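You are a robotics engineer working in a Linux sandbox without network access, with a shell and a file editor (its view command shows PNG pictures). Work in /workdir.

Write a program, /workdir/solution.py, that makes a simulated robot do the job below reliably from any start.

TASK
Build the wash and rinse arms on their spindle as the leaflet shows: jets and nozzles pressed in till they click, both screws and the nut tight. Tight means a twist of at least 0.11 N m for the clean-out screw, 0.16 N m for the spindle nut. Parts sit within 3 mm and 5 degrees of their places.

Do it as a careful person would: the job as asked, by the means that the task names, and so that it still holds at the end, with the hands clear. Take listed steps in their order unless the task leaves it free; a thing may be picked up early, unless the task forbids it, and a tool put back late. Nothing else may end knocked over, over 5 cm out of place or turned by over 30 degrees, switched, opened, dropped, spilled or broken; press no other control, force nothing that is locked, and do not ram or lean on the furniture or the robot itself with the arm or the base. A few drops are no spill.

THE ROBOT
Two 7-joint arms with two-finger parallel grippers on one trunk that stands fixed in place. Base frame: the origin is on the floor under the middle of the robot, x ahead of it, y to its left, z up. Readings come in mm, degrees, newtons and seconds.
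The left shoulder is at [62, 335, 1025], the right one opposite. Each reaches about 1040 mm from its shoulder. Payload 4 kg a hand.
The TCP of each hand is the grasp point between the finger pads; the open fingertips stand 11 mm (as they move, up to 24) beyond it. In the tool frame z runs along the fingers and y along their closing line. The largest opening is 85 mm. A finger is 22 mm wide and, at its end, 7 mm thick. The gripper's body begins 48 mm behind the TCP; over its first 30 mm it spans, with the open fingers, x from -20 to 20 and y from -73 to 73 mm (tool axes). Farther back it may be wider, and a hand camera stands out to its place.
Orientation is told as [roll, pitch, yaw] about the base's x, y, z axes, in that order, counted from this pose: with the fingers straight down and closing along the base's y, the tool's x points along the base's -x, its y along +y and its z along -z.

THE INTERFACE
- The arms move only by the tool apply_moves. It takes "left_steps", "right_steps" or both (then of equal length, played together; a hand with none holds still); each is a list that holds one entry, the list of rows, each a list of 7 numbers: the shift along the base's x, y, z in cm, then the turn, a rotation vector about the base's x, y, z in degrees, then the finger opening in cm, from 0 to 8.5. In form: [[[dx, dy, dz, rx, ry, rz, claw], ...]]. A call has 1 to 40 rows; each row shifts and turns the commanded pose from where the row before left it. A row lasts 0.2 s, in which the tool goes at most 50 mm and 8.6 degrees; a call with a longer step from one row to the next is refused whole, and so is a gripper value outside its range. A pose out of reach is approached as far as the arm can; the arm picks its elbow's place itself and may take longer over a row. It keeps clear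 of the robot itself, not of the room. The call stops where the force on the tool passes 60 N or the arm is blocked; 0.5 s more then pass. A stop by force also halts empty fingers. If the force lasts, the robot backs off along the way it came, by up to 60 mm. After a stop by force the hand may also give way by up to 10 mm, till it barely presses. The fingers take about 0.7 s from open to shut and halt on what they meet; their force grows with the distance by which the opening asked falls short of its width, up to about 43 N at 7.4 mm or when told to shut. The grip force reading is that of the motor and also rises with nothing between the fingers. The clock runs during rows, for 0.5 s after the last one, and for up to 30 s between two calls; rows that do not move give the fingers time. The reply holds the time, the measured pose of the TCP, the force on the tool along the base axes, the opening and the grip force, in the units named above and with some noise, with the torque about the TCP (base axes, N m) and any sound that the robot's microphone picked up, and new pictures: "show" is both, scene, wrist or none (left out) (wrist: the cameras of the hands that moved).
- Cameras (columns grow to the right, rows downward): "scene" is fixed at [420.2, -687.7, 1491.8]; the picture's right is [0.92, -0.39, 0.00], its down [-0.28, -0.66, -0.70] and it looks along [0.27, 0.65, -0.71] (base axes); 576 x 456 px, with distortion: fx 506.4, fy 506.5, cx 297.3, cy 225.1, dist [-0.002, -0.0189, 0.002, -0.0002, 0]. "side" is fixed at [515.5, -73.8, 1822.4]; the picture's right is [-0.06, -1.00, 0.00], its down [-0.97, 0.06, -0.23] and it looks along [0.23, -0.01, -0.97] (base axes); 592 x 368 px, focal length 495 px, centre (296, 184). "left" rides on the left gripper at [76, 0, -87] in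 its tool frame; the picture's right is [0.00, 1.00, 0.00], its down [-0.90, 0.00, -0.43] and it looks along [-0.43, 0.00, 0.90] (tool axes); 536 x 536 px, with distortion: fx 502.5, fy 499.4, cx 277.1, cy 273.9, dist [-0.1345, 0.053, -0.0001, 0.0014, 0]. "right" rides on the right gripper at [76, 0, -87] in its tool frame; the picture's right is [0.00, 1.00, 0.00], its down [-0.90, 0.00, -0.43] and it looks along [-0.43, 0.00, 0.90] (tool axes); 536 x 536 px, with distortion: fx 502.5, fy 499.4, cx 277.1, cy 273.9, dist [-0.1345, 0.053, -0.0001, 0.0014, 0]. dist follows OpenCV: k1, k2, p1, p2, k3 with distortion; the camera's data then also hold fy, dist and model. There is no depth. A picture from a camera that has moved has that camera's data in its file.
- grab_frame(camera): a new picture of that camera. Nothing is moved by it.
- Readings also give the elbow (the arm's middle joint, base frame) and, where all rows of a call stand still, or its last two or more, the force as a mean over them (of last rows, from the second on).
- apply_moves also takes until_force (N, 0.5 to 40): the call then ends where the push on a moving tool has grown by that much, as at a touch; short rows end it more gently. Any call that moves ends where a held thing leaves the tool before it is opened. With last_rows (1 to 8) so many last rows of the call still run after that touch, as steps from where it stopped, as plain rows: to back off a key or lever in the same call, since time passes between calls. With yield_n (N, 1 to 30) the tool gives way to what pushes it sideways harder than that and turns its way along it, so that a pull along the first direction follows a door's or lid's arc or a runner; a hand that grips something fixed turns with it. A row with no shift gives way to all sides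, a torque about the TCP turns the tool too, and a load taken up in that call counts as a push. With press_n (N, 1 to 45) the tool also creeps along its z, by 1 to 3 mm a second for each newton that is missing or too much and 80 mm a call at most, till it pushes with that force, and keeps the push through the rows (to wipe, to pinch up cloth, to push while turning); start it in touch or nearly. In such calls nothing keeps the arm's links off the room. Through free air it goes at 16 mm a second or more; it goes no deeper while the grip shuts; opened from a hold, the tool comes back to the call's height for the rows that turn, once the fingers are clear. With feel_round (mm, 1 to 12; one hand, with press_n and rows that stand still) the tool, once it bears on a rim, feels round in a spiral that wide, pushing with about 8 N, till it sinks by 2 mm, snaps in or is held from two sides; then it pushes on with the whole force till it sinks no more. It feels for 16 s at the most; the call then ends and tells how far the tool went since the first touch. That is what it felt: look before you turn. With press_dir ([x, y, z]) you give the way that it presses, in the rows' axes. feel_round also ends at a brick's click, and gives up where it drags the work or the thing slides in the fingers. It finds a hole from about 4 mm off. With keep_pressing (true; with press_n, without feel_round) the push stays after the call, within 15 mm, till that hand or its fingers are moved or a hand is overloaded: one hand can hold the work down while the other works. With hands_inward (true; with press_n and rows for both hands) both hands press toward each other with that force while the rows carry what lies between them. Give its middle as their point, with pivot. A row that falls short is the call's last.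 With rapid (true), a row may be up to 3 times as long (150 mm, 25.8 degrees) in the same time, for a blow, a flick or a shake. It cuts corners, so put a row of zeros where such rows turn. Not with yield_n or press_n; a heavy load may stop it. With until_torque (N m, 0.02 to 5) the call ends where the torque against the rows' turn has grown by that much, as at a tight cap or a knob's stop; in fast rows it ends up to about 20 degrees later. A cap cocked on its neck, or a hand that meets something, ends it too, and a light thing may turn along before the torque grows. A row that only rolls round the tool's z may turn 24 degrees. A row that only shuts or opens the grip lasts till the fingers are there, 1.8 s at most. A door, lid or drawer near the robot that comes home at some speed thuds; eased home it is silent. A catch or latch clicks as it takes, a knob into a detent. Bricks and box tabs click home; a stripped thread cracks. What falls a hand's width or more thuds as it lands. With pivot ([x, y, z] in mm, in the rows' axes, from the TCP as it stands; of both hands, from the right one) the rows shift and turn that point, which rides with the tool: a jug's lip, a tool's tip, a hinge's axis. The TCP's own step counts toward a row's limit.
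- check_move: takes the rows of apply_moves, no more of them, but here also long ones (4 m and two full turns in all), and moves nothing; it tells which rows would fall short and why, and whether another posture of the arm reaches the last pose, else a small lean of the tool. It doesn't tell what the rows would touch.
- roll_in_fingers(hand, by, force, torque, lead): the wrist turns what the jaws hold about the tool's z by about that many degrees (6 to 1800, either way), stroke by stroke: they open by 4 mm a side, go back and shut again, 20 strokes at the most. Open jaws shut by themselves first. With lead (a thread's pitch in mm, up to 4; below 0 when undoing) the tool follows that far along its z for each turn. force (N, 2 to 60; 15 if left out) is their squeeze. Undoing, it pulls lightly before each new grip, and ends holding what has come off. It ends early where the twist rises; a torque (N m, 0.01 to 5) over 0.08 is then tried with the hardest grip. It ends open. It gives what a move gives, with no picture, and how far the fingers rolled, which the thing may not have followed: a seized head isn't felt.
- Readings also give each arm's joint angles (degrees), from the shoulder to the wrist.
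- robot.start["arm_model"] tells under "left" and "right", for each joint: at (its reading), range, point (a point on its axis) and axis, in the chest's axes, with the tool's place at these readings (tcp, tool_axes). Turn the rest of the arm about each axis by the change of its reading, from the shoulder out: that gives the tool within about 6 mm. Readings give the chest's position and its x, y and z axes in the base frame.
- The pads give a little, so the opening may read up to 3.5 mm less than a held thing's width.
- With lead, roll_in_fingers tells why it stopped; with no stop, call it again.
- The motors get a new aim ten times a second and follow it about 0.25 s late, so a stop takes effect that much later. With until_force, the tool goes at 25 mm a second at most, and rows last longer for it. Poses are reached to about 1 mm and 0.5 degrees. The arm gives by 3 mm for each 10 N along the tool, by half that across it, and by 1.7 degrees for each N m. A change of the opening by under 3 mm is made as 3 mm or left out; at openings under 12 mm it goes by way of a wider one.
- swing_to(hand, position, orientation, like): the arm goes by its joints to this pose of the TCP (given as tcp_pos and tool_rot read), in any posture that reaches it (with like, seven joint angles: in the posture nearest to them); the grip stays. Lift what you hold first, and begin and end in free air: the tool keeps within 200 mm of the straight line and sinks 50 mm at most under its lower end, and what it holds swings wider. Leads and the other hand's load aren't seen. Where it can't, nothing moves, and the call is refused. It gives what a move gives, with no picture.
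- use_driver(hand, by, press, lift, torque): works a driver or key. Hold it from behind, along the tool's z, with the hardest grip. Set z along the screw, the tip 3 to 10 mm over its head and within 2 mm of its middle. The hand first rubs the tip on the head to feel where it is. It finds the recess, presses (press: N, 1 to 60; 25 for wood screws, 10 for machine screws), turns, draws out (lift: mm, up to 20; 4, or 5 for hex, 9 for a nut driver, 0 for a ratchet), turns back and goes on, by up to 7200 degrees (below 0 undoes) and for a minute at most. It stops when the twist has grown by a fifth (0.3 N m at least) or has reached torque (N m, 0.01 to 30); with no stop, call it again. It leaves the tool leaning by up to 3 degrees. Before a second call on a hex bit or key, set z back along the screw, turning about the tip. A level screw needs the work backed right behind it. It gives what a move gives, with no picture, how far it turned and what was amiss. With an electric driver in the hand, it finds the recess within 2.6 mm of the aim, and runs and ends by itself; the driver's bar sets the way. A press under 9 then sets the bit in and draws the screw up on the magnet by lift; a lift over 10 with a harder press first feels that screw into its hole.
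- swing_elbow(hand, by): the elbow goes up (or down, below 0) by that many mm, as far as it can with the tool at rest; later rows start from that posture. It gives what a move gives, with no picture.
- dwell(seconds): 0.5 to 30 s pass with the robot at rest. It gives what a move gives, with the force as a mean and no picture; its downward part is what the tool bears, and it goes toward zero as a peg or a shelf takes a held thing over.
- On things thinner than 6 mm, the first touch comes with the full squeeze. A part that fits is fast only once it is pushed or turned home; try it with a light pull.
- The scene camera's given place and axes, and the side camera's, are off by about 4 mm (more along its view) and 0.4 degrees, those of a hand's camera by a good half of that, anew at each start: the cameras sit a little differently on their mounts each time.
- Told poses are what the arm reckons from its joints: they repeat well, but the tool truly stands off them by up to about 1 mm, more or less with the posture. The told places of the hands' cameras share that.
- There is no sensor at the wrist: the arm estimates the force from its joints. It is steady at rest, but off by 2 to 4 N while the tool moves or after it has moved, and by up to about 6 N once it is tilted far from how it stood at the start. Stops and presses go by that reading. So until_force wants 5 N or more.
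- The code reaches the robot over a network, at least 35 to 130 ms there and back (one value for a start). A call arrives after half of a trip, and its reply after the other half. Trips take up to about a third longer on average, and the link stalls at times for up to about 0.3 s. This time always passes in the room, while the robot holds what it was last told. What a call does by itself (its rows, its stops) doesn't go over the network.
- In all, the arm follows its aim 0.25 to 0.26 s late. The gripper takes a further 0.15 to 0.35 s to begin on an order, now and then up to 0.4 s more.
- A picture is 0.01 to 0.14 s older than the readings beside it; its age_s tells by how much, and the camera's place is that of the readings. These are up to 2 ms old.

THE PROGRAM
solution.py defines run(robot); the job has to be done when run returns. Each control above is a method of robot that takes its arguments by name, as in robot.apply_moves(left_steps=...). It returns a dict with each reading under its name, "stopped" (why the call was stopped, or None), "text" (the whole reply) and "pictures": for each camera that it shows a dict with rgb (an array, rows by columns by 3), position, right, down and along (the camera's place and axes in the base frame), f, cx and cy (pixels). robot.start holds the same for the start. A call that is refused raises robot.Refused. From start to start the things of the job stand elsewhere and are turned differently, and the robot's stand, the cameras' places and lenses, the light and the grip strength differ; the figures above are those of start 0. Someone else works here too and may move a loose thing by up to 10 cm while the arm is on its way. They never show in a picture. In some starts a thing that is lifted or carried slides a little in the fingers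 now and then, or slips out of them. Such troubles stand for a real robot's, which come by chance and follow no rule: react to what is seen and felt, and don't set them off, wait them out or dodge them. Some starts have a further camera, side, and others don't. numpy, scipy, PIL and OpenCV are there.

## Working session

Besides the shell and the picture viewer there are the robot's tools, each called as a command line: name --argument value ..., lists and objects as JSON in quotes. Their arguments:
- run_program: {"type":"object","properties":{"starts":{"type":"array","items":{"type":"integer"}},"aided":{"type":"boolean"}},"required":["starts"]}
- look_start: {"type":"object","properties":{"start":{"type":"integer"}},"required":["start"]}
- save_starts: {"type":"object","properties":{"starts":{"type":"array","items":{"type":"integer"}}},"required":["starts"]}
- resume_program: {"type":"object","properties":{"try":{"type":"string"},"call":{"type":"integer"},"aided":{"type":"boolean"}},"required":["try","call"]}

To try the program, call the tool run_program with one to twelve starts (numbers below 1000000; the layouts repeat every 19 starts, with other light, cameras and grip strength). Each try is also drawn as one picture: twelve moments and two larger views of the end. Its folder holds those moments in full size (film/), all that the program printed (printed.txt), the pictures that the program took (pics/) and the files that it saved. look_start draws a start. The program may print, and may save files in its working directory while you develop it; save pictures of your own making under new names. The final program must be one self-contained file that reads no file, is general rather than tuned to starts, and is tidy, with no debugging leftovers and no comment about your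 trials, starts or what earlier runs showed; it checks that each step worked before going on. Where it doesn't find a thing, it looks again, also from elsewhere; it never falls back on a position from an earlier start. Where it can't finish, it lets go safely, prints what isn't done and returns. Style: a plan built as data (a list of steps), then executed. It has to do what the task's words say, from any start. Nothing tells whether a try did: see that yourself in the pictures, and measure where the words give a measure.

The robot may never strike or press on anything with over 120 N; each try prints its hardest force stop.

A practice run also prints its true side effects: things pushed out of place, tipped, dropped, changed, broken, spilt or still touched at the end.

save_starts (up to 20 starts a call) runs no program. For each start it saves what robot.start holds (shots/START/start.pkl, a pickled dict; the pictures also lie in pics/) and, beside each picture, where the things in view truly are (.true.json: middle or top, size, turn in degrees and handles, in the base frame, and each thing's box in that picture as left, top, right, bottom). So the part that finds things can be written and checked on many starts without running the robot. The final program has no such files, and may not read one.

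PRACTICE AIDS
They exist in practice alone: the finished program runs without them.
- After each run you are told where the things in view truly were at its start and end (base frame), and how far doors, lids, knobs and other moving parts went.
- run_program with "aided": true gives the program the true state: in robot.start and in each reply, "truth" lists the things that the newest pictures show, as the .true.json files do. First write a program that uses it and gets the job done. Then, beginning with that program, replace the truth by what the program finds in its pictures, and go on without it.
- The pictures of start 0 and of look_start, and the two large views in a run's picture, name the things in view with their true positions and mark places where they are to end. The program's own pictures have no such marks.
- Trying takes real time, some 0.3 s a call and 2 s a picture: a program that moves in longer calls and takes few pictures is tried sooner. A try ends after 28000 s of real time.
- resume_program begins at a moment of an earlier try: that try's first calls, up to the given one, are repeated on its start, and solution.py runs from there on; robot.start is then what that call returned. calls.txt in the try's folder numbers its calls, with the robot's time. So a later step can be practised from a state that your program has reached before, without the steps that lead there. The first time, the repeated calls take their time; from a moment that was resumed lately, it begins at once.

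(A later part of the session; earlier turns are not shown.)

```bash
cd /workdir && cat src/vision.py
```

```text
# ---------------------------------------------------------------- seeing

# Hue and its spread, least and most saturation, darkest and lightest value (the table's is 1).
TINTS = {'red': (0, 22, 0.4, 1, 0.1, 9), 'brass': (38, 25, 0.22, 1, 0.1, 9), 'green': (135, 40, 0.15, 1, 0.1, 9),
         'blue': (214, 20, 0.18, 1, 0.1, 9), 'black': (0, 180, 0, 0.24, 0, 0.75), 'pale': (0, 180, 0, 0.2, 0.55, 9),
         'purple': (270, 28, 0.18, 1, 0.1, 9)}


def circle(diameter, z=0.0, x=0.0, count=32):
    """Edge marks of a level circle: rows of a point and the direction across the edge."""
    angles = np.linspace(0, 2 * np.pi, count, endpoint=False)
    across = np.column_stack([np.cos(angles), np.sin(angles), 0 * angles])
    return np.hstack([across * diameter / 2 + [x, 0, z], across])


def line(start, end, across, count):
    """Edge marks of a straight edge."""
    return np.hstack([np.linspace(start, end, count), np.tile(across, (count, 1))])


def turned(marks, rot):
    return np.hstack([marks[:, :3] @ rot.T, marks[:, 3:] @ rot.T])


def spin(angle):
    return Rotation.from_euler('z', angle, degrees=True).as_matrix()


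class View:
    """A picture of a hand's camera, with the hand's pose at that moment."""

    def __init__(self, picture, hand):
        self.rgb = picture['rgb'].astype(np.float32)
        self.tcp, self.rot, self.width = hand.pos, hand.rot, hand.width
        self.load = (hand.held_top(), hand.part.diameter / 2) if hand.part else None
        self.eye = np.array(picture['position'], float) + hand.rot @ hand.camera_shift
        self.axes = np.array([picture['right'], picture['down'], picture['along']], float)
        self.lens = np.array([[picture['f'], 0, picture['cx']], [0, picture.get('fy', picture['f']), picture['cy']], [0, 0, 1]])
        self.dist = np.array(picture.get('dist', [0] * 5), float)
        self.tones = np.log(self.rgb + 25)

    def project(self, points):
        local = (points - self.eye).astype(np.float32) @ self.axes.T.astype(np.float32)
        depth = np.maximum(local[..., 2], 1)
        x, y = np.clip(local[..., 0] / depth, -1, 1), np.clip(local[..., 1] / depth, -1, 1)
        k1, k2, p1, p2, k3 = (float(k) for k in self.dist)
        square = x * x + y * y
        gain = 1 + square * (k1 + square * (k2 + square * k3))
        column = x * gain + 2 * p1 * x * y + p2 * (square + 2 * x * x)
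        row = y * gain + 2 * p2 * x * y + p1 * (square + 2 * y * y)
        (fx, _, cx), (_, fy, cy) = self.lens[:2].tolist()
        return column * fx + cx, row * fy + cy

    def on_level(self, pixels, z):
        """Where the rays through these pixels meet the height z."""
        flat = cv2.undistortPoints(np.array(pixels, float).reshape(-1, 1, 2), self.lens, self.dist)[:, 0]
        rays = np.column_stack([flat, np.ones(len(flat))]) @ self.axes
        return self.eye + rays * ((z - self.eye[2]) / rays[:, 2:])

    def sample(self, image, points):
        return cv2.remap(image, *self.project(points), cv2.INTER_LINEAR, borderMode=cv2.BORDER_REPLICATE)

    def in_sight(self, points):
        """Which points lie in the picture, and not behind the fingers or what they hold."""
        column, row = self.project(points)
        seen = (column > 3) & (row > 3) & (column < self.rgb.shape[1] - 4) & (row < self.rgb.shape[0] - 4)
        eye, local = (self.eye - self.tcp) @ self.rot, (points - self.tcp) @ self.rot
        for x in (12.0, 6.0, 0.0, -6.0, -12.0):
            part = (x - eye[0]) / np.minimum(local[..., 0] - eye[0], -1e-3)
            crossing = eye + part[..., None] * (local - eye)
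            behind = finger_end(self.width) + 1 - crossing[..., 2]
            aside = np.abs(crossing[..., 1]) - self.width / 2
            seen &= ~((part < 1.02) & (behind > 0) & (aside > -1.0) & (aside < 9 + behind))
        if self.load:
            top, radius = self.load
            crossing = self.eye + (points - self.eye) * (top[2] - self.eye[2]) / (points[..., 2:] - self.eye[2])
            seen &= (points[..., 2] > top[2] - 8) | (np.linalg.norm(crossing - top, axis=-1) > radius + 1)
        return seen

    def edge_scores(self, marks, places, angle, width):
        """How well the marks, turned by angle and set at each of the places, lie on edges: 0 to 1."""
        marks = turned(marks, spin(angle))
        pixel = np.linalg.norm(places.mean(axis=0) - self.eye) / self.lens[0, 0]
        width = max(width, 0.8 * pixel)
        tones = cv2.GaussianBlur(self.tones, (0, 0), max(0.6, 0.5 * width / pixel))
        scores = []
        for batch in np.array_split(places, len(places) // 4000 + 1):
            points = batch[:, None] + marks[:, :3]
            step = self.sample(tones, points + width * marks[:, 3:]) - self.sample(tones, points - width * marks[:, 3:])
            contrast = np.sqrt((step ** 2).sum(axis=2))
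            scores.append((contrast / (contrast + 0.4)).mean(axis=1))
        return np.concatenate(scores)

    def fit(self, marks, place, angle=0.0, reach=4.0, swing=0.0, rise=0.0, step=0.7, hide=True):
        """Shift and turn the marks till they lie on the picture's edges. Gives the place, the angle and a score."""
        place = np.array(place, float)
        if hide:
            marks = marks[self.in_sight(place + marks[:, :3] @ spin(angle).T)]
        if len(marks) < 12:
            return place, angle, 0.0
        degrees = np.degrees(1 / np.linalg.norm(marks[:, :2], axis=1).max())
        spans = np.array([reach, reach, rise, swing / degrees])
        while True:
            x, y, z, turns = (step * np.arange(-count, count + 1) for count in np.ceil(spans / step))
            places = place + grid(x, y, z)
            angles = angle + turns * degrees
            scores = np.array([self.edge_scores(marks, places, a, step) for a in angles])
            best = np.unravel_index(scores.argmax(), scores.shape)
            place, angle = places[best[1]], angles[best[0]]
            if step < 0.1:
                return place, float(angle), float(scores.max())
            spans, step = np.minimum(spans, 1.2 * step), step * 0.4

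    def tinted(self, tint, points):
        """Which of these points show the named colour."""
        hsv = cv2.cvtColor(self.rgb / 255, cv2.COLOR_RGB2HSV)
        greys = self.rgb[(hsv[..., 1] < 0.2) & (hsv[..., 2] > np.median(hsv[..., 2]) * 0.8)]
        white = np.median(greys, axis=0) if len(greys) > 500 else np.full(3, 190, np.float32)
        hue, saturation, value = cv2.split(cv2.cvtColor(self.rgb / white, cv2.COLOR_RGB2HSV))
        middle, spread, least, most, darkest, lightest = TINTS[tint]
        match = (np.abs(wrap(hue - middle)) <= spread) & (saturation >= least) & (saturation * value <= most * (value + 0.1))
        match = (match & (value >= darkest) & (value <= lightest)).astype(np.float32)
        flat = points.reshape(-1, points.shape[-2], 3)
        samples = [self.sample(match, batch) for batch in np.array_split(flat, len(flat) // 20000 + 1)]
        return np.concatenate(samples).reshape(points.shape[:-1]) > 0.5

    def search(self, part, z, on_mat):
        """All the upright parts of this kind whose tops are at height z, as (place, angle, score), best first."""
        offsets = np.arange(-230, 231, 1.5)
        places = self.on_level([self.lens[:2, 2]], z)[0] + grid(offsets, offsets)
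        places = places[self.in_sight(places)]
        if len(places):
            places = places[self.tinted(part.tint, places[:, None] + part.face).mean(axis=1) >= part.share]
        if len(places) and on_mat:
            border = circle(part.diameter + 18, MAT - z, count=16)[:, :3]
            places = places[self.tinted('purple', places[:, None] + border).mean(axis=1) >= 0.3]
        if not len(places):
            return []
        scores, found = self.edge_scores(part.rims, places, 0, 1.2), []
        for _ in range(12):
            place = places[scores.argmax()]
            if scores.max() < 0.15:
                break
            scores[np.linalg.norm(places - place, axis=1) < 24] = 0
            if part.outline is None:
                found.append(self.fit(part.rims, place, reach=1.5))
            elif len(found) < 4:
                place, angle, _ = self.fit(part.marks, place, reach=1.5, swing=90, step=1.5)
                found.append(self.fit(part.marks, place, angle, reach=1.5, swing=1))
        return sorted((item for item in found if item[2] >= part.clear), key=lambda item: -item[2])

    def blobs(self, part, known):
        """Places low over the table where something of this part's colour and size shows, apart from the known ones."""
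        offsets, z = np.arange(-260, 261, 1.5), TABLE + 6 + part.diameter / 2
        places = (self.on_level([self.lens[:2, 2]], z)[0] + grid(offsets, offsets)).reshape(len(offsets), -1, 3)
        shown = self.tinted(part.tint, places)
        for point, radius in known:
            shown &= np.linalg.norm(places - self.eye - (point - self.eye) * (z - self.eye[2]) / (point[2] - self.eye[2]), axis=-1) > radius
        size = part.diameter / 1.5
        shown = cv2.morphologyEx(shown * 1.0, cv2.MORPH_CLOSE, cv2.getStructuringElement(cv2.MORPH_ELLIPSE, (7, 7)))   # over glints
        strength = cv2.GaussianBlur(shown, (0, 0), 0.3 * size) - cv2.GaussianBlur(shown, (0, 0), size)
        peaks = (strength == cv2.dilate(strength, np.ones((int(1.5 * size),) * 2))) & (strength > part.blob) & self.in_sight(places)
        return [place for place in places[peaks] if self.fit(circle(part.diameter), place, reach=part.diameter / 5, step=1.0)[2] > 0.2]

    def foreground(self):
        """How surely each pixel shows something other than the ground round it or a shadow on that: 0 to 1."""
        ground = cv2.medianBlur(self.rgb.astype(np.uint8), 91).astype(np.float32) + 1
        shade = np.clip(self.rgb.sum(axis=2, keepdims=True) / ground.sum(axis=2, keepdims=True), 0.55, 1.1)
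        change = cv2.GaussianBlur(self.tones - np.log(ground * shade + 25), (0, 0), 0.7)
        return np.clip(np.linalg.norm(change, axis=2) / 0.2 - 0.6, 0, 1)


def locate(views, part, place):
    """Fit a round part, lying any way, to several pictures. Gives the middle of its head, its axis and an edge score."""
    masks = [view.foreground() for view in views]
    size = part.diameter / 16

    def best(axis, places, width):
        edges = cover = 0
        for view, mask in zip(views, masks):
            toward = unit(view.eye - place)
            edges = edges + view.edge_scores(part.sketch(axis, toward), places, 0, width)
            cover = cover + (view.sample(mask, places[:, None] + part.shadow(axis, toward)) - 0.6).sum(axis=1) / 60
        scores = edges + cover * part.contrast
        return scores.max(), places[scores.argmax()], axis, edges[scores.argmax()] / len(views)

    def refine(found):
        for step in (1.0, 0.6, 0.35, 0.2):
            _, middle, axis, _ = found
            side = unit(np.cross(axis, [0.1, 0.01, 1]))
            places = middle + grid(*[step * size * np.arange(-2, 3)] * 3)
            found = max((best(unit(axis + 0.16 * step * (a * side + b * np.cross(axis, side))), places, 0.8 * step * size)
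                         for a in (-1, 0, 1) for b in (-1, 0, 1)), key=lambda item: item[0])
        return found

    axes = [lean(turn, tilt)[:, 2] for tilt in np.arange(0, 91 if part.two_sided else 181, 22.5)
            for turn in np.linspace(0, 360, int(16 * np.sin(np.radians(tilt))) + 1, endpoint=False)]
    shifts = grid(*[np.arange(-3, 4) * 1.7 * size] * 2, np.arange(0, 19, 3.0))
    rough = sorted((best(axis, at_height(place, TABLE + part.depth(axis)) + shifts, 1.2 * size) for axis in axes), key=lambda item: -item[0])
    starts = []
    for found in rough:
        if all(found[2] @ start[2] < 0.8 for start in starts):
            starts.append(found)
    return max(map(refine, starts[:3]), key=lambda item: item[0])[1:]


def pad_marks(width):
    """The outlines of both finger pads, in the tool's axes."""
    end, marks = finger_end(width), []
    for side in (-1, 1):
        face, back = side * width / 2, side * (width / 2 + 1.4)
        marks += [line([-7, face, end], [7, face, end], [0, 1, 0], 14),
                  line([-10.7, face, end - 4], [-10.7, face, end - 16], [0, 1, 0], 10),
                  line([11, back, end - 4], [11, back, end - 30], [0, 1, 0], 14),
                  line([9.6, face, end - 1.4], [9.6, back, end - 1.4], [0.7, 0, 0.7], 6)]
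    return np.vstack(marks)
```

```bash
cd /workdir && cat src/parts.py && cat src/dbg.py && cat src/e6.py
```

```text
# ---------------------------------------------------------------- the kit

def bar_marks(length, width, z, hub, holes):
    """Edge marks of an arm's bar along x, with its holes given as (radius, diameter)."""
    marks = []
    for end in (-1, 1):
        marks += [line([end * (hub / 2 + 6), side * width / 2, z], [end * (length / 2 - 3), side * width / 2, z], [0, 1, 0], 16)
                  for side in (-1, 1)]
        marks += [line([end * length / 2, -width / 3, z], [end * length / 2, width / 3, z], [1, 0, 0], 4)]
        marks += [circle(diameter, z, end * radius, 8) for radius, diameter in holes]
    return np.vstack(marks)


def plate_marks(length, width, z):
    marks = []
    for side in (-1, 1):
        marks += [line([16 - length / 2, side * width / 2, z], [length / 2 - 16, side * width / 2, z], [0, 1, 0], 30),
                  line([side * length / 2, 16 - width / 2, z], [side * length / 2, width / 2 - 16, z], [1, 0, 0], 22)]
    return np.vstack(marks)


class Part:
    """One kind of part. Depths count down from its top.

    top: the height of its top where it lies ready; seated: the same once it is fitted.
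    rims: (diameter, depth) of the round edges that show from above; face: diameters at which its tint shows,
    on at least this share of the points; clear: the least score of a find.
    grip: how deep the fingers take it; tilt: how far the hand leans meanwhile.
    profile: (depth, diameter) at the corners of its side; bore: the same for its hole's mouth.
    An axis points from the top to the foot, and such places count from the middle of the head.
    """

    def __init__(self, name, tint, diameter, height, top, seated, rims, face, grip=0.0, tilt=35,
                 share=0.6, clear=0.33, outline=None, profile=None, bore=(0, 0), **more):
        self.name, self.tint, self.diameter, self.height, self.top, self.seated = name, tint, diameter, height, top, seated
        self.rims = np.vstack([circle(size, -depth) for size, depth in rims])
        self.face = np.vstack([circle(size, count=10)[:, :3] for size in face])
        self.grip, self.tilt, self.share, self.clear, self.outline = grip, tilt, share, clear, outline
        self.marks = self.rims if outline is None else np.vstack([self.rims, outline])
        self.profile, self.bore = np.array(profile or [(0, diameter), (height, diameter)], float), bore
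        self.middle = self.profile[self.profile[:, 1] == diameter, 0].mean()
        self.two_sided = profile is None and bore[0] == 0
        self.blob = 0.15 if self.two_sided else 0.3
        self.contrast = {'brass': 1.0, 'black': 0.1, 'pale': 0.1}.get(tint, 0.4)
        self.__dict__.update(more)

    def depth(self, axis):
        """How far its lowest point lies under the middle of its head."""
        return float(np.max((self.middle - self.profile[:, 0]) * axis[2] + self.profile[:, 1] / 2 * np.hypot(*axis[:2])))

    def contains(self, axis, points):
        along = points @ axis
        radius = np.linalg.norm(points - along[..., None] * axis, axis=-1)
        inside = radius < np.interp(along + self.middle, self.profile[:, 0], self.profile[:, 1] / 2, 0, 0) - 0.05
        return inside & (radius > self.two_sided * self.bore[1] / 2)

    def sketch(self, axis, toward):
        """Marks on the edges that show to an eye in that direction."""
        side = unit(np.cross(axis, toward + 1e-4))
        points, tangents = [], []
        for depth, diameter in [*self.profile, self.bore]:
            angles = np.linspace(0, 2 * np.pi, int(30 * diameter / self.diameter), endpoint=False)[:, None]
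            outward = np.cos(angles) * side + np.sin(angles) * np.cross(axis, side)
            points.append(axis * (depth - self.middle) + outward * diameter / 2)
            tangents.append(np.cross(axis, outward))
        depths = np.arange(1, self.height, self.diameter / 12)[:, None]
        for way in (-0.5, 0.5):
            points.append(axis * (depths - self.middle) + way * side * np.interp(depths, *self.profile.T))
            tangents.append(axis + 0 * depths)
        points, tangents = np.vstack(points), np.vstack(tangents)
        hidden = self.contains(axis, points[:, None] + np.outer([0.5, 1.5, 3, 5, 8, 12, 17], toward)).any(axis=1)
        return np.hstack([points, unit(np.cross(tangents, toward))])[~hidden]

    def shadow(self, axis, toward):
        """Points that fill its outline for an eye in that direction."""
        steps = np.arange(-12, 13) * self.diameter / 10
        side = unit(np.cross(toward, [0, 1, 0]))
        points = grid(steps, steps) @ np.array([side, np.cross(toward, side), toward])
        return points[self.contains(axis, points[:, None] + np.outer(steps, toward)).any(axis=1)]


TABLE, MAT = 740, 748
SPINDLE_TIP = 900
TIP_MARKS = np.vstack([circle(8), circle(9.8, -1), circle(13.4, -16), circle(16, -17)])

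STAND = Part('spindle stand', 'pale', 52, 46, 786, 786, [(52, 0), (64, 30)], [100], clear=0.27,
             outline=plate_marks(180, 130, -36))
THRUST_WASHER = Part('thrust washer', 'red', 42, 9, 757, 795, [(41.8, 0), (19, 0)], [30], grip=7.5, bore=(0, 19))
BUSH = Part('bearing bush', 'brass', 24, 34, 782, 829, [(23.6, 0.5), (17.6, 1)], [21], grip=20, share=0.3, bore=(0, 17.6))
SPACER = Part('arm spacer', 'black', 28, 22, 770, 851, [(27.8, 0), (18.8, 0)], [23.5], grip=16, bore=(0, 18.8))
TOP_WASHER = Part('top washer', 'green', 30, 8, 756, 883, [(29.6, 0), (19, 0)], [24.5], grip=6.5, bore=(0, 19))
NUT = Part('spindle nut', 'pale', 34, 24, 772, 908, [(33.6, 0)], [8, 18, 28], grip=15, share=0.9, bore=(24, 11), pitch=1.5)
WASH_ARM = Part('wash arm', 'pale', 44, 33, 781, 828, [(43.8, 0), (27.4, 0)], [36], grip=13, skew=25, bar=823, breadth=30, dip=0.065,
                outline=bar_marks(280, 30, -5, 44, [(44, 11), (72, 11), (100, 11), (126, 16)]))
RINSE_ARM = Part('rinse arm', 'pale', 32, 24, 772, 875, [(31.6, 0), (16.6, 1.5)], [26], grip=16, skew=15, bar=872, breadth=18, dip=0.015,
                 outline=bar_marks(250, 18, -3, 32, [(58, 8), (112, 8)]))
SCREW = Part('clean-out screw', 'black', 26, 33, 781, 843, [(24, 0), (26, 1.5)], [8, 18], grip=14, tilt=15, share=0.9, clear=0.2,
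             profile=[(0, 24), (1.5, 26), (24, 26), (24, 14), (32, 14), (33, 12)],
             arm=WASH_ARM, free=7, hole=np.vstack([circle(16.5), circle(14.5, -1)]), pitch=2.0)
JET = Part('wash jet', 'blue', 16, 21, 769, 834, [(3.2, 0), (12, 0), (16, 2)], [8, 13], grip=9.5, tilt=25, clear=0.27,
           profile=[(0, 12), (2, 16), (13, 16), (13, 9), (19.5, 9), (21, 6.5)], bore=(0, 3.2),
           arm=WASH_ARM, free=9, hole=np.vstack([circle(11.5), circle(9.5, -1)]))
NOZZLE = Part('rinse nozzle', 'brass', 14, 20, 768, 884, [(3.2, 0), (10, 0), (13.8, 3)], [7, 12], grip=10.5, tilt=20, share=0.15,
              profile=[(0, 10), (2.5, 14), (14, 14), (14, 6), (19, 6), (20, 4.5)], bore=(0, 3.2),
              arm=RINSE_ARM, free=2, hole=np.vstack([circle(8.5), circle(7.3, -0.6)]))

KITS = {'left': (THRUST_WASHER, BUSH, WASH_ARM, SPACER, RINSE_ARM, TOP_WASHER, NUT), 'right': (SCREW, JET, NOZZLE)}


# ---------------------------------------------------------------- standing a part up

def at_rest(part, middle, axis, floor):
    """A measured pose, made exact if it shows the part standing or lying on the floor."""
    exact = lean(bearing(axis), 90 * round(np.degrees(np.arccos(-axis[2])) / 90))[:, 2]
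    if axis @ exact > 0.98 and abs(middle[2] - part.depth(exact) - floor) < 3.5:
        middle, axis = at_height(middle, floor + part.depth(exact)), exact
    return middle, -axis if part.two_sided and axis @ [-0.1, 0, 1] > 0 else axis


def regrips(hand, part, middle, axis, floor, posts):
    """The ways to take a part across its head and set it down upright or, failing that, on its side.

    Each is (cost, TCP place, tool axes, the hand's tilt at setting down, the part's tilt then).
    """
    end, points, found = finger_end(part.diameter), hand_points(part.diameter), []
    holds = grid(np.arange(-9, 9.1, 0.5), [0], end - np.arange(-2, 7.1, 0.5))
    head = np.linspace(-1, 1, 9) * (part.middle - part.profile[part.profile[:, 1] == part.diameter, 0].min())
    posts = posts[(np.linalg.norm(posts[:, :2] - middle[:2], axis=1) < 4 * (posts[:, 2] - TABLE)) | (posts[:, 2] > 800)]

    def above(rot, height):
        """For which holds the hand stays off a floor this far under the middle of the head."""
        return height + (points @ rot[2]).min() - holds @ rot[2] > 0.6

    for azimuth, tilt in grid(bearing(axis) + np.arange(0, 360, 15), np.arange(5, 65, 5))[:, :2]:
        z = lean(azimuth, tilt)[:, 2]
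        across = unit(np.cross(axis, z) + 1e-3 * heading(azimuth + 90))
        for y in (across, -across) if abs(across[2]) < 0.3 else ():
            rot = np.column_stack([np.cross(y, z), y, z])
            places, slant = middle - holds @ rot.T, np.degrees(np.arctan2(axis @ rot[:, 0], axis @ z))
            touch = holds[:, None] + np.outer(head, axis @ rot)
            bite = np.clip(np.minimum(11 - np.abs(touch[..., 0]), end - touch[..., 2]), 0, 6).mean(axis=1)
            fine = (bite > 1.2) & (rot[2, 0] > -0.66) & above(rot, middle[2] - floor) & hand.reaches(places, rot)
            for goal in (0, 90, -90, 115, -115):
                after = wrap(goal - slant)
                picks = np.flatnonzero(fine & above(lean(0, after), part.depth(lean(0, goal)[:, 2])))
                if len(picks) and -40 <= after <= 62:
                    picks = picks[np.argsort(-bite[picks])][::len(picks) // 16 + 1]
                    costs = (2 * np.maximum(3 - clearance(places[picks, None] + points @ rot.T, posts), 0) + 8 / bite[picks]
                             + 15 * abs(y[2]) + abs(goal) / 9 + max(-after, 0) / 20 + (1 - rot[0, 0]) / 2)
                    found.append((costs.min(), places[picks[costs.argmin()]], rot, after, goal))
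    return found



# ---- development only
import pickle, time, json
_log = open('log.txt', 'w', buffering=1)
def log(*a): print(*a, file=_log)
class Spy:
    def __init__(s, robot):
        s._r = robot; s.start = robot.start; s.Refused = robot.Refused; s.n = 0; s.tag = ''; s.t0 = time.time(); s.truth = robot.start.get('truth'); s.last = robot.start; s.known = {}
        s.note(s.truth)
    def note(s, truth):
        for t in truth or []: s.known[t['name']] = t
    def __getattr__(s, name):
        def f(**kw):
            r = getattr(s._r, name)(**kw); s.n += 1
            if r.get('truth') is not None: s.truth = r['truth']; s.note(s.truth)
            if name != 'grab_frame' and name != 'check_move': s.last = r
            sides = [kw['hand']] if 'hand' in kw else [k[:-6] for k in kw if k.endswith('_steps')]
            opt = {k: (np.round(v, 1).tolist() if not isinstance(v, (str, float, int)) else v) for k, v in kw.items() if not k.endswith('_steps') and k not in ('hand', 'show', 'like')}
            rows = [len(kw[k][0]) for k in kw if k.endswith('_steps')]
            skip = ('joint angles', 'elbow', 'chest', 'tcp_pos', 'tool_rot', 'ft_force', 'torque:', 'grip_width', 'gripper_force', 'clock', 'joints allow', 'mean force', 'stopped', 'stops so far')
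            if name not in ('grab_frame', 'check_move'):
                for h in sides:
                    log(f" {s.n} {h[0]} {name[:4] if name != 'apply_moves' else rows[0]} {opt or ''} {r[h+'_tcp_pos']} {r[h+'_tool_rot']} F{r[h+'_ft_force']} Tz{r[h+'_torque'][2]} w{r[h+'_grip_width']} t{r['clock']}/{time.time()-s.t0:.0f}",
                          '|'.join(l[:120] for l in r['text'].split('\n') if not any(k in l[:32] for k in skip)), ('STOP ' + r['stopped'][-70:][:50] if 'as much as was asked' not in r['stopped'] else 'TOUCH') if r['stopped'] else '')
            for cam, p in (r.get('pictures') or {}).items():
                q = dict(p); q['png'] = cv2.imencode('.png', q.pop('rgb')[..., ::-1])[1].tobytes()
                q['state'] = {k: v for k, v in s.last.items() if k not in ('pictures', 'truth', 'arm_model')}; q['truth'] = r.get('truth'); q['cam'] = cam
                pickle.dump(q, open(f'p{s.n:03d}_{cam[0]}_{s.tag}.pkl', 'wb'))
            return r
        return f
    def show(s, *names, near=None):
        for n in names:
            ts = [t for t in s.truth or [] if n in t['name']]
            if near is not None and ts: ts = [min(ts, key=lambda t: gap(t['centre'], near))]
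            for t in ts: log('    TRUE', t['name'], t['centre'], t['yaw'], t['tilt'], t['foot_top_z'])
    def restore(s, job):
        job.spindle, job.plate = np.array(STATE['spindle']), STATE['plate']
        job.angles = {a: STATE['angles'][a.name] for a in (WASH_ARM, RINSE_ARM) if a.name in STATE['angles']}
        for h, d in zip((job.left, job.right), STATE['hands']):
            h.aim, h.aim_rot, h.camera_shift, h.hold = (np.array(d[k]) for k in ('aim', 'aim_rot', 'camera_shift', 'hold'))
            h.opening = d['opening']; h.part = next((p for p in globals().values() if isinstance(p, Part) and p.name == d['part']), None)
        s.n = STATE['n']
        job.steadied, job.spot = STATE.get('steadied', False), None if STATE.get('spot') is None else np.array(STATE['spot'])
        for h, d in zip((job.left, job.right), STATE['hands']):
            h.clicked = d.get('clicked', False); h.origin = tuple(np.array(o) for o in d['origin']) if d.get('origin') else h.origin; h.others = [np.array(o) for o in d.get('others', [])]; h.seats = [o for o in d.get('seats', []) if len(o) == 4]; h.astray = next((p for p in globals().values() if isinstance(p, Part) and p.name == d.get('astray')), None)
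    def save(s, job, label, **extra):
        state = dict(n=s.n, steadied=job.steadied, spot=None if job.spot is None else job.spot.tolist(), spindle=None if job.spindle is None else job.spindle.tolist(), plate=job.plate, angles={a.name: float(v) for a, v in job.angles.items()},
                     hands=[dict({k: getattr(h, k).tolist() for k in ('aim', 'aim_rot', 'camera_shift', 'hold')}, opening=float(h.opening), clicked=bool(h.clicked), origin=h.origin and [o.tolist() for o in h.origin], part=h.part and h.part.name, others=[o.tolist() for o in h.others], seats=np.array(h.seats).tolist(), astray=h.astray and h.astray.name) for h in (job.left, job.right)],
                     **{k: np.array(v).tolist() for k, v in extra.items()})
        json.dump(state, open(f'state{label}.json', 'w'))
    def skip(s, job, number, name):
        fresh = s.start['clock'] < 1
        if (number < FIRST and not fresh) or number > LAST + 1: return True
        if number == FIRST and STATE and not fresh: s.restore(job)
        s.save(job, f'{number:02d}')
        log(f'=== {number} {name} call {s.n} t={s.last["clock"]}')
        return number > LAST
def experiment(robot, job):
    rng = np.random.default_rng(int(abs(robot.start['left_tcp_pos'][0] * 10)) + SEED)
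    job.wake()
    job.find_stand()
    for k, part in enumerate(PARTS(rng)):
        hand = job.right if part in KITS['right'] else job.left
        try:
            log(f'=== {k} {part.name} call {robot.n}')
            carry_out(job, lambda job: job.take(hand, part), ())
            home = hand.origin
            h = rng.uniform(-20, 90)
            hand.go((hand.aim + UP * h + heading(rng.uniform(0, 360)) * rng.uniform(*ASIDE), None, 40))
            hand.part = None
            log('DROP', part.name, round(h + 45), hand.origin[0].round())
            hand.go(opening=part.diameter + 8)
            hand.astray = part
            robot.save(job, f'{k:02d}')
            t = time.time(); n = robot.n
            carry_out(job, lambda job: job.take(hand, part), ())
            log('RECOVERED', part.name, robot.n - n, round(time.time() - t))
            print('recovered', part.name, robot.n - n)
            hand.origin = home
            job.put_back(hand)
        except (Trouble, robot.Refused) as t:
            log('FAILED', part.name, t); print('FAILED', part.name, t)
            return
SEED = 0
ASIDE = (4, 14)
PARTS = lambda rng: [[JET, NOZZLE, NOZZLE, JET][i] for i in rng.permutation(4)][:3]
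```

```bash
cd /workdir && sed -n 1,380p src/job.py
```

```text
# ---------------------------------------------------------------- the job

class Job:
    """The steps of the work, and what is known of the things on the table."""

    def __init__(self, robot):
        self.robot = robot
        self.left, self.right = Hand(robot, 'left'), Hand(robot, 'right')
        self.rest = {self.left: np.array([590.0, 245, 1050]), self.right: np.array([600.0, -345, 1030])}
        self.spindle, self.plate = None, None
        self.angles = {}        # for each arm on the spindle, where its first half points
        self.steadied = False   # whether the left hand holds the rinse arm on the spindle
        self.tried = []         # the grips that have failed on a part that got away
        self.spot = None        # once a screw, jet or nozzle stands in its hole, where its top belongs

    # ---- looking about

    def wake(self):
        """Bring both hands over their mats and find how each camera sits, from the fingers in its picture."""
        for hand in (self.right, self.left):
            hand.swing(self.rest[hand], lean(0, 35))
            shifts = []
            for offset in ([25, 0, -20], [0, 0, 0]):
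                hand.go((self.rest[hand] + offset, lean(0, 35), 40), opening=85)
                self.robot.tag = 'calib'  #D
                view = hand.look()
                place, _, score = view.fit(turned(pad_marks(85.2), view.rot), view.tcp, reach=8, rise=9, step=1.0, hide=False)
                if score < 0.4:
                    raise Trouble(f'the {hand.side} camera does not show its fingers')
                shifts.append((view.tcp - place) @ view.rot)
            hand.camera_shift = hand.camera_shift + np.mean(shifts, axis=0)
            log('calib', np.round(shifts, 2), score)  #D

    def park(self, hand):
        if hand is self.left and self.steadied:
            self.steadied = False
            self.let_go(hand, 60)
        if np.linalg.norm(hand.aim - self.rest[hand]) > 5:
            hand.travel(self.rest[hand], lean(0, 35), opening=None if hand.part else 85)

    def other(self, hand):
        return self.left if hand is self.right else self.right

    def overlook(self, hand, place, height, azimuth, tilt=35):
        """Take a picture from this height with the place in its middle."""
        rot = lean(azimuth, tilt)
        along = rot @ [-0.43, 0, 0.9]
        pos = place + along * (height - place[2]) / along[2] - rot @ CAMERA
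        hand.travel(hand.within_reach(pos, rot), rot, opening=None if hand.part else 85)
        return hand.look()

    def find_stand(self):
        hand = self.right
        self.park(self.other(hand))
        middle = np.array([735.0, -75, STAND.top]) if self.spindle is None else at_height(self.spindle, STAND.top)
        self.robot.tag = 'stand'  #D
        for offset in ([0, 0, 0], [-90, 0, 0], [80, 0, 0], [0, 90, 0], [0, -90, 0]):
            view = self.overlook(hand, middle + offset, 1130, bearing(middle - hand.shoulder))
            found = view.search(STAND, STAND.top, on_mat=False)
            log('stand', found[:2])  #D
            if found:
                self.spindle, plate, _ = found[0]
                for arm in self.angles:
                    self.angles[arm] += wrap(plate - self.plate, 180)
                self.plate = plate
                self.sight_arms(view)
                return
        raise Trouble('the stand is not to be seen')

    def sight_spindle(self, view):
        """Measure the spindle's place anew in a close picture."""
        place, angle, score = view.fit(STAND.marks, at_height(self.spindle, STAND.top), self.plate, reach=6, swing=3, step=1.0)
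        tip, _, tip_score = view.fit(TIP_MARKS, at_height(self.spindle, SPINDLE_TIP), reach=4.5, step=0.4, hide=False)
        log('spindle', place.round(1), round(angle, 1), round(score, 2), tip.round(2), round(tip_score, 2))  #D
        if tip_score < 0.3 or score < 0.15:
            raise Moved('the stand is not where it was')
        self.spindle = tip

    def sight_plate(self, view):
        """See that the stand is still there."""
        place, angle, score = view.fit(STAND.marks, at_height(self.spindle, STAND.top), self.plate, reach=6, swing=4, step=1.0)
        log('plate', place.round(1), round(angle, 1), round(score, 2))  #D
        if score < STAND.clear:
            raise Moved('the stand is not where it was')
        self.plate = angle

    def sight_arm(self, view, arm):
        """Note where an arm on the spindle points."""
        _, angle, score = view.fit(arm.outline, at_height(self.spindle, arm.seated), self.angles[arm], reach=3, swing=90, step=1.2)
        log('arm', arm.name, round(angle, 1), round(score, 2), 'expected', round(self.angles[arm], 1))  #D
        self.robot.show(arm.name, 'stand')  #D
        if score < 0.25:
            raise Trouble(f'the {arm.name} is not to be seen on the spindle')
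        self.angles[arm] += wrap(angle - self.angles[arm], 180)

    def sight_arms(self, view):
        """Note where the arms point. The wash arm cannot be measured while the rinse arm lies over it."""
        for arm in reversed(self.angles):
            if all(abs(wrap(self.angles[arm] - angle, 180)) > 15 for upper, angle in self.angles.items() if upper.bar > arm.bar):
                self.sight_arm(view, arm)

    def survey(self):
        """Look at the stand from above and note where its arms point."""
        self.park(self.left)
        self.robot.tag = 'arm'  #D
        view = self.overlook(self.right, at_height(self.spindle, 850), 1150, bearing(self.spindle - self.right.shoulder))
        self.sight_plate(view)
        self.sight_arms(view)

    def find(self, hand, part):
        """Look over the hand's mat for a part of this kind. Gives its top's place and its angle."""
        self.robot.tag = 'survey'  #D
        if hand.ready is not None:
            place, hand.ready = hand.ready, None
            return place, 0.0
        for offset in ([0, 0, 0], [50, -45, -30], [-40, 45, 0]):
            hand.travel(self.rest[hand] + offset, lean(0, 35), opening=85)
            found = hand.look().search(part, part.top, on_mat=True)
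            log('find', part.name, [(p[:2].round(1).tolist(), round(a), round(s, 2)) for p, a, s in found])  #D
            hand.others = [place for place, _, _ in found[1:]]
            if found:
                return found[0][:2]
        raise Lost(hand, part, 'is not on its mat')

    # ---- taking and holding

    def take(self, hand, part):
        """Pick a part off its mat, unless the hand has it already."""
        if hand.part is part:
            return
        place, angle = self.find(hand, part)
        azimuth = 0.0
        if part.outline is not None:
            azimuth = min((wrap(angle + turn) for turn in (part.skew, -part.skew, 180 + part.skew, 180 - part.skew)),
                          key=lambda turn: hand.span(place, lean(turn, part.tilt)))
        rot = lean(azimuth, part.tilt)
        hand.origin = place, rot
        hand.travel(at_height(place, 797) - toe(rot, part.diameter), rot, opening=part.diameter + 10)
        self.robot.tag = 'near'  #D
        view = hand.look()
        place, angle, score = view.fit(part.marks, place, angle, reach=5, swing=0 if part.outline is None else 2, step=0.5)
        log('near', place.round(2), round(angle, 1), round(score, 2), view.tinted(part.tint, place + part.face).mean())  #D
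        self.robot.show(part.name, near=place)  #D
        if score < part.clear * 0.8 or view.tinted(part.tint, place + part.face).mean() < part.share / 2:
            raise Lost(hand, part, 'is not where it was seen')
        if place[2] == part.top:
            hand.seats.append([*place[:2], MAT + 8, min(part.diameter / 2, 11)])
        self.grasp(hand, part, place, place - UP * part.grip - heading(azimuth) * 1.5 - toe(rot, part.diameter), rot, part.grip + 4)
        self.check_hold(hand)

    def grasp(self, hand, part, point, pos, rot, height):
        """Come down to this pose, gently from that height on, shut the fingers on the part at the point and lift it."""
        hand.go((pos + UP * height, rot, 15))
        if not hand.move((pos, rot, 4), until_force=9) and hand.pos[2] > pos[2] + 2:
            hand.go((hand.pos + UP * 40, None, 20))
            raise Lost(hand, part, 'does not go between the fingers')
        hand.part, hand.hold, hand.origin = part, (point - hand.pos) @ hand.rot * [1, 0, 1], (point, rot)
        hand.go(opening=0)
        hand.go((pos + UP * 14, rot, 4), (pos + UP * 45, rot, 16))
        self.check_width(hand)

    def check_width(self, hand):
        if abs(hand.width + 0.6 - hand.part.diameter) > 2.5:
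            part = hand.part
            self.put_back(hand)
            raise Lost(hand, part, 'does not sit in the fingers')

    def check_hold(self, hand, view=None):
        """See that the part is still in the fingers, and how it sits there."""
        part = hand.part
        self.check_width(hand)
        self.robot.tag = 'held'  #D
        view = view or hand.look()
        top, _, score = view.fit(part.rims, hand.held_top(), reach=3, step=0.4)
        log('held', part.name, 'shift', ((top - hand.held_top()) @ spin(bearing(hand.rot[:, 0]))).round(2), round(score, 2), top.round(1))  #D
        self.robot.show(part.name, near=top)  #D
        if score >= part.clear * 0.7:
            hand.hold = (top - hand.pos) @ hand.rot

    def let_go(self, hand, rise):
        hand.part = None
        hand.go(opening=hand.width + 10)
        hand.go((hand.aim + UP * 12, None, 6), (hand.aim + UP * rise, None, 25))

    def put_back(self, hand):
        """Set what the hand holds down where it was taken."""
        if hand.part and hand.width > 5:
            place, rot = hand.origin
            hand.travel(hand.carrying(place + UP * 40, rot), rot)
            self.lower(hand, place[2], 4)
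        self.let_go(hand, 40)

    # ---- a part that got away

    def recover(self, hand, part):
        """Find a part that got away, and handle it till it stands upright to be taken as usual."""
        if hand.part:
            self.put_back(hand)
        for _ in range(4):
            hand.rise()
            hand.swing(self.rest[hand], lean(0, 35))
            self.park(self.other(hand))
            middle, axis, floor, posts = self.hunt(hand, part)
            if axis[2] < -0.988:
                hand.astray, hand.ready = None, middle - axis * part.middle
                return
            if gap(middle, self.spindle) < 190:
                for arm in reversed(self.angles):
                    self.turn(arm, bearing(middle - self.spindle) + 90, 30, 180)
            self.regrip(hand, part, middle, axis, floor, posts)
        raise Trouble(f'the {part.name} does not stand up')

    def built(self):
        """The spindle and the arms on it, as posts."""
        return [[*self.spindle[:2], NUT.seated, 30]] + [[*(self.spindle + heading(angle) * radius)[:2], arm.seated + 15, 22]
                                                        for arm, angle in self.angles.items() for radius in range(-126, 127, 21)]

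    def hunt(self, hand, part):
        """Look for a part, farther and farther from where it last was.

        Gives the middle of its head, its axis, the height of the floor under it and the low things round it as posts.
        """
        last, seen = at_height(hand.origin[0], MAT), []
        known = [(place - UP * part.height / 3, part.diameter / 2 + 5) for place in hand.others]
        known += [(np.array([x, y, top - 25]), radius + 15) for x, y, top, radius in self.built()] + [(at_height(self.spindle, 790), 45)]
        centres = sorted(grid([640, 800], self.rest[hand][1] + np.array([-230, 0, 230]), [MAT]), key=lambda centre: gap(centre, last))
        for centre in [last, *centres]:
            self.robot.tag = 'hunt'  #D
            view = self.overlook(hand, centre, 1130, bearing(centre - hand.shoulder))
            for place in sorted(view.blobs(part, known), key=lambda place: gap(place, last)):
                if not 525 < place[0] < 940 or any(gap(place, other) < 12 for other in seen):
                    continue
                seen.append(place)
                azimuth = bearing(place - hand.shoulder)
                self.robot.tag = 'examine'  #D
                views = [self.overlook(hand, place + spin(azimuth) @ offset, 1060, azimuth) for offset in ([17, 105, 0], [-100, 0, 0], [17, -105, 0])]
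                middle, axis, score = locate(views, part, place)
                log('locate', part.name, place.round(), middle.round(1), axis.round(2), round(score, 2))  #D
                self.robot.show(part.name, near=middle)  #D
                if score > 0.32:
                    around = at_height(middle, MAT) + grid(*[np.arange(-32, 33, 4)] * 2)
                    mat = around[views[1].tinted('purple', around)]
                    on_mat = np.linalg.norm(mat - middle, axis=1).min(initial=99) < 20 and gap(mat.mean(axis=0), middle) < 13
                    floor = MAT if on_mat or middle[2] - part.depth(axis) > MAT - 2 else TABLE
                    hand.origin = middle, hand.rot
                    return *at_rest(part, middle, axis, floor), floor, [[*point, 3] for point in mat if floor == TABLE]
        raise Trouble(f'the {part.name} is not to be found')

    def surroundings(self, hand, stray):
        """Look over the hand's mat. Gives what stands there as posts, and a bare spot on the table."""
        self.park(hand)
        self.robot.tag = 'around'  #D
        view = hand.look()
        posts = hand.seats + self.built()
        for part in KITS[hand.side]:
            posts += [[*place, part.diameter / 2] for place, _, _ in view.search(part, part.top, on_mat=True) if gap(place, stray) > 14]
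        places = grid(np.arange(570, 800, 10), self.rest[hand][1] + np.arange(-200, 201, 10), [TABLE])
        discs = places[:, None] + np.vstack([circle(size, count=16)[:, :3] for size in (20, 50, 80)])
        bare = (view.in_sight(discs) & view.tinted('pale', discs)).mean(axis=1)
        return posts, places[np.argmax(bare - np.linalg.norm(places - self.rest[hand], axis=1) / 2000)]

    def regrip(self, hand, part, middle, axis, floor, low):
        """Take a part as it lies and set it down on the bare table, upright if one turn of the hand can do that."""
        posts, spot = self.surroundings(hand, middle)
        posts = np.array(posts + low)
        shapes = [(part, middle, axis, 0)]
        if abs(axis[2]) < 0.1:      # a lying part can be taken end to end as well, like a disc on its edge
            disc = Part(part.name, part.tint, part.height, 4, 0, 0, [(part.height, 0)], [0])
            shapes.append((disc, middle + axis * (part.height / 2 - part.middle), np.cross(UP, axis), 4))
        ways = sorted(((cost + extra, shape, point, *way) for shape, point, direction, extra in shapes
                       for cost, *way in regrips(hand, shape, point, direction, floor, posts)), key=lambda way: way[0])
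        log('ways', len(ways), spot, [(round(w[0], 1), w[1].diameter, round(bearing(w[4][:, 2])), round(np.degrees(np.arccos(-w[4][2, 2])) * np.sign(w[4][2, 0])), round(w[5]), w[6]) for w in ways[:5]])  #D
        for _, part, middle, pos, rot, tilt, goal in ways[:60]:
            if not any(gap(pos - rot[:, 2] * 100, other) < 12 for other in self.tried) and hand.get_over(pos, rot):
                break
        else:
            self.tried = []
            raise Trouble(f'the {part.name} lies where the fingers cannot take it')
        self.tried.append(pos - rot[:, 2] * 100)
        hand.go((pos + UP * 60, rot, 35), opening=part.diameter + 8)
        log('hold', ((middle - pos) @ rot).round(1))  #D
        self.grasp(hand, part, middle, pos, rot, 30)
        self.robot.tag = 'regrip'; hand.look(); self.robot.show(part.name, near=middle)  #D
        self.tried = []
        hand.rise()
        rest = spot + UP * part.depth(lean(0, goal)[:, 2])
        for turn in (0, 30, -30, 60, -60, 90, -90) + (120, -120, 150, -150, 180) * (goal == 0):
            rot = lean(turn + 180 * (goal < 0), tilt)
            pos = hand.carrying(rest, rot)
            if clearance(pos + hand_points(part.diameter) @ rot.T, posts) > 8 and hand.get_over(pos, rot):
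                hand.origin = rest, rot
                hand.go((pos + UP * 12, rot, 30))
                self.check_width(hand)
                log('set down', turn, tilt, goal, self.lower(hand, rest[2] - 4, 1.5, limit=5))  #D
                return self.let_go(hand, 30)
        raise Trouble(f'the hand finds no way to set the {part.name} down')

    # ---- rings and arms

    def over_spindle(self, hand, aside=0.0):
        """Bring the held part right over the spindle's tip. A closed one is held aside for the look."""
        part = hand.part
        self.park(self.other(hand))
        azimuth = bearing(self.spindle - hand.shoulder)
        rot = lean(azimuth, part.tilt)
        for _ in range(4):
            expected = at_height(self.spindle, SPINDLE_TIP + 12 + part.height)
            hand.travel(hand.carrying(expected - heading(azimuth) * aside, rot), rot)
            self.robot.tag = 'tip'  #D
            view = hand.look()
            self.check_hold(hand, view)
            self.sight_spindle(view)
            if gap(self.spindle, hand.held_top() + heading(azimuth) * aside) < 2:
                hand.settle(hand.carrying(at_height(self.spindle, SPINDLE_TIP + 4 + part.height), rot), rot, 0.5)
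                return
        raise Trouble(f'the {part.name} does not come over the spindle')

    def lower(self, hand, z, step, limit=8):
        """Lower the held part till its top is at height z or it bears on something. Gives how far it is short."""
        for _ in range(6):
            before = hand.held_top()[2]
            arrived = hand.move((hand.aim + UP * (z - before), None, step), until_force=limit)
            if arrived or hand.held_top()[2] > before - 1 or hand.held_top()[2] < z + 2.5:
                break
        return hand.held_top()[2] - z

    def feel_in(self, hand, radius, force=6):
        """Feel round with the held part till it drops into its place."""
        hand.play([np.zeros(6)] * 3, press_n=force, press_dir=[0, 0, -1], feel_round=radius)
        hand.aim, hand.aim_rot = hand.pos, hand.rot

    def stack(self, part):
        """Slide a ring or an arm down the spindle."""
        hand = self.left
        self.take(hand, part)
        self.over_spindle(hand)
        for _ in range(3):
            short = self.lower(hand, part.seated - 1.5, 5) - 1.5
            log('lowered', round(short, 1))  #D
            if short < 4.5:
                break
            self.feel_in(hand, 3)
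        else:
            hand.go((at_height(hand.aim, CRUISE - 20), None, 15))
            raise Trouble(f'the {part.name} does not go down the spindle')
        self.let_go(hand, 955 - hand.aim[2])

    def see_stacked(self, part):
        """See that a ring or an arm lies on its seat."""
        self.robot.tag = 'placed'  #D
        seat = at_height(self.spindle, part.seated)
        view = self.overlook(self.left, seat, 1130, bearing(self.spindle - self.left.shoulder))
        self.robot.show(part.name, 'stand')  #D
        self.sight_plate(view)
        if part.outline is not None:
            self.angles[part] = self.working_angle(part)
            self.sight_arm(view, part)
        elif view.fit(part.rims, seat, reach=2)[2] < 0.28:
            raise Trouble(f'the {part.name} is not to be seen on its seat')
        log('seen', part.name, view.fit(part.rims, seat, reach=2)[2])  #D

    # ---- turning the arms

    def working_angle(self, arm):
        """Where a half of this arm points while the right hand fills its holes."""
        return bearing(self.right.shoulder - self.spindle) if arm is WASH_ARM else -62.0

    def least_tilt(self, hand, places, azimuth):
        """The most upright pose in which the shut fingertips reach all these places."""
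        for tilt in range(10, 50, 5):
            rot = lean(azimuth, tilt)
            if all(hand.span(place - toe(rot, 0), rot) < LONGEST_SPAN - 8 for place in places):
                break
        return rot

    def push_round(self, arm, by):
        """Push an arm round with the right hand's fingertips, by this angle or as far as one push takes it."""
        hand, way, radius = self.right, np.sign(by), 100.0
        toward = bearing(hand.shoulder - self.spindle)
```

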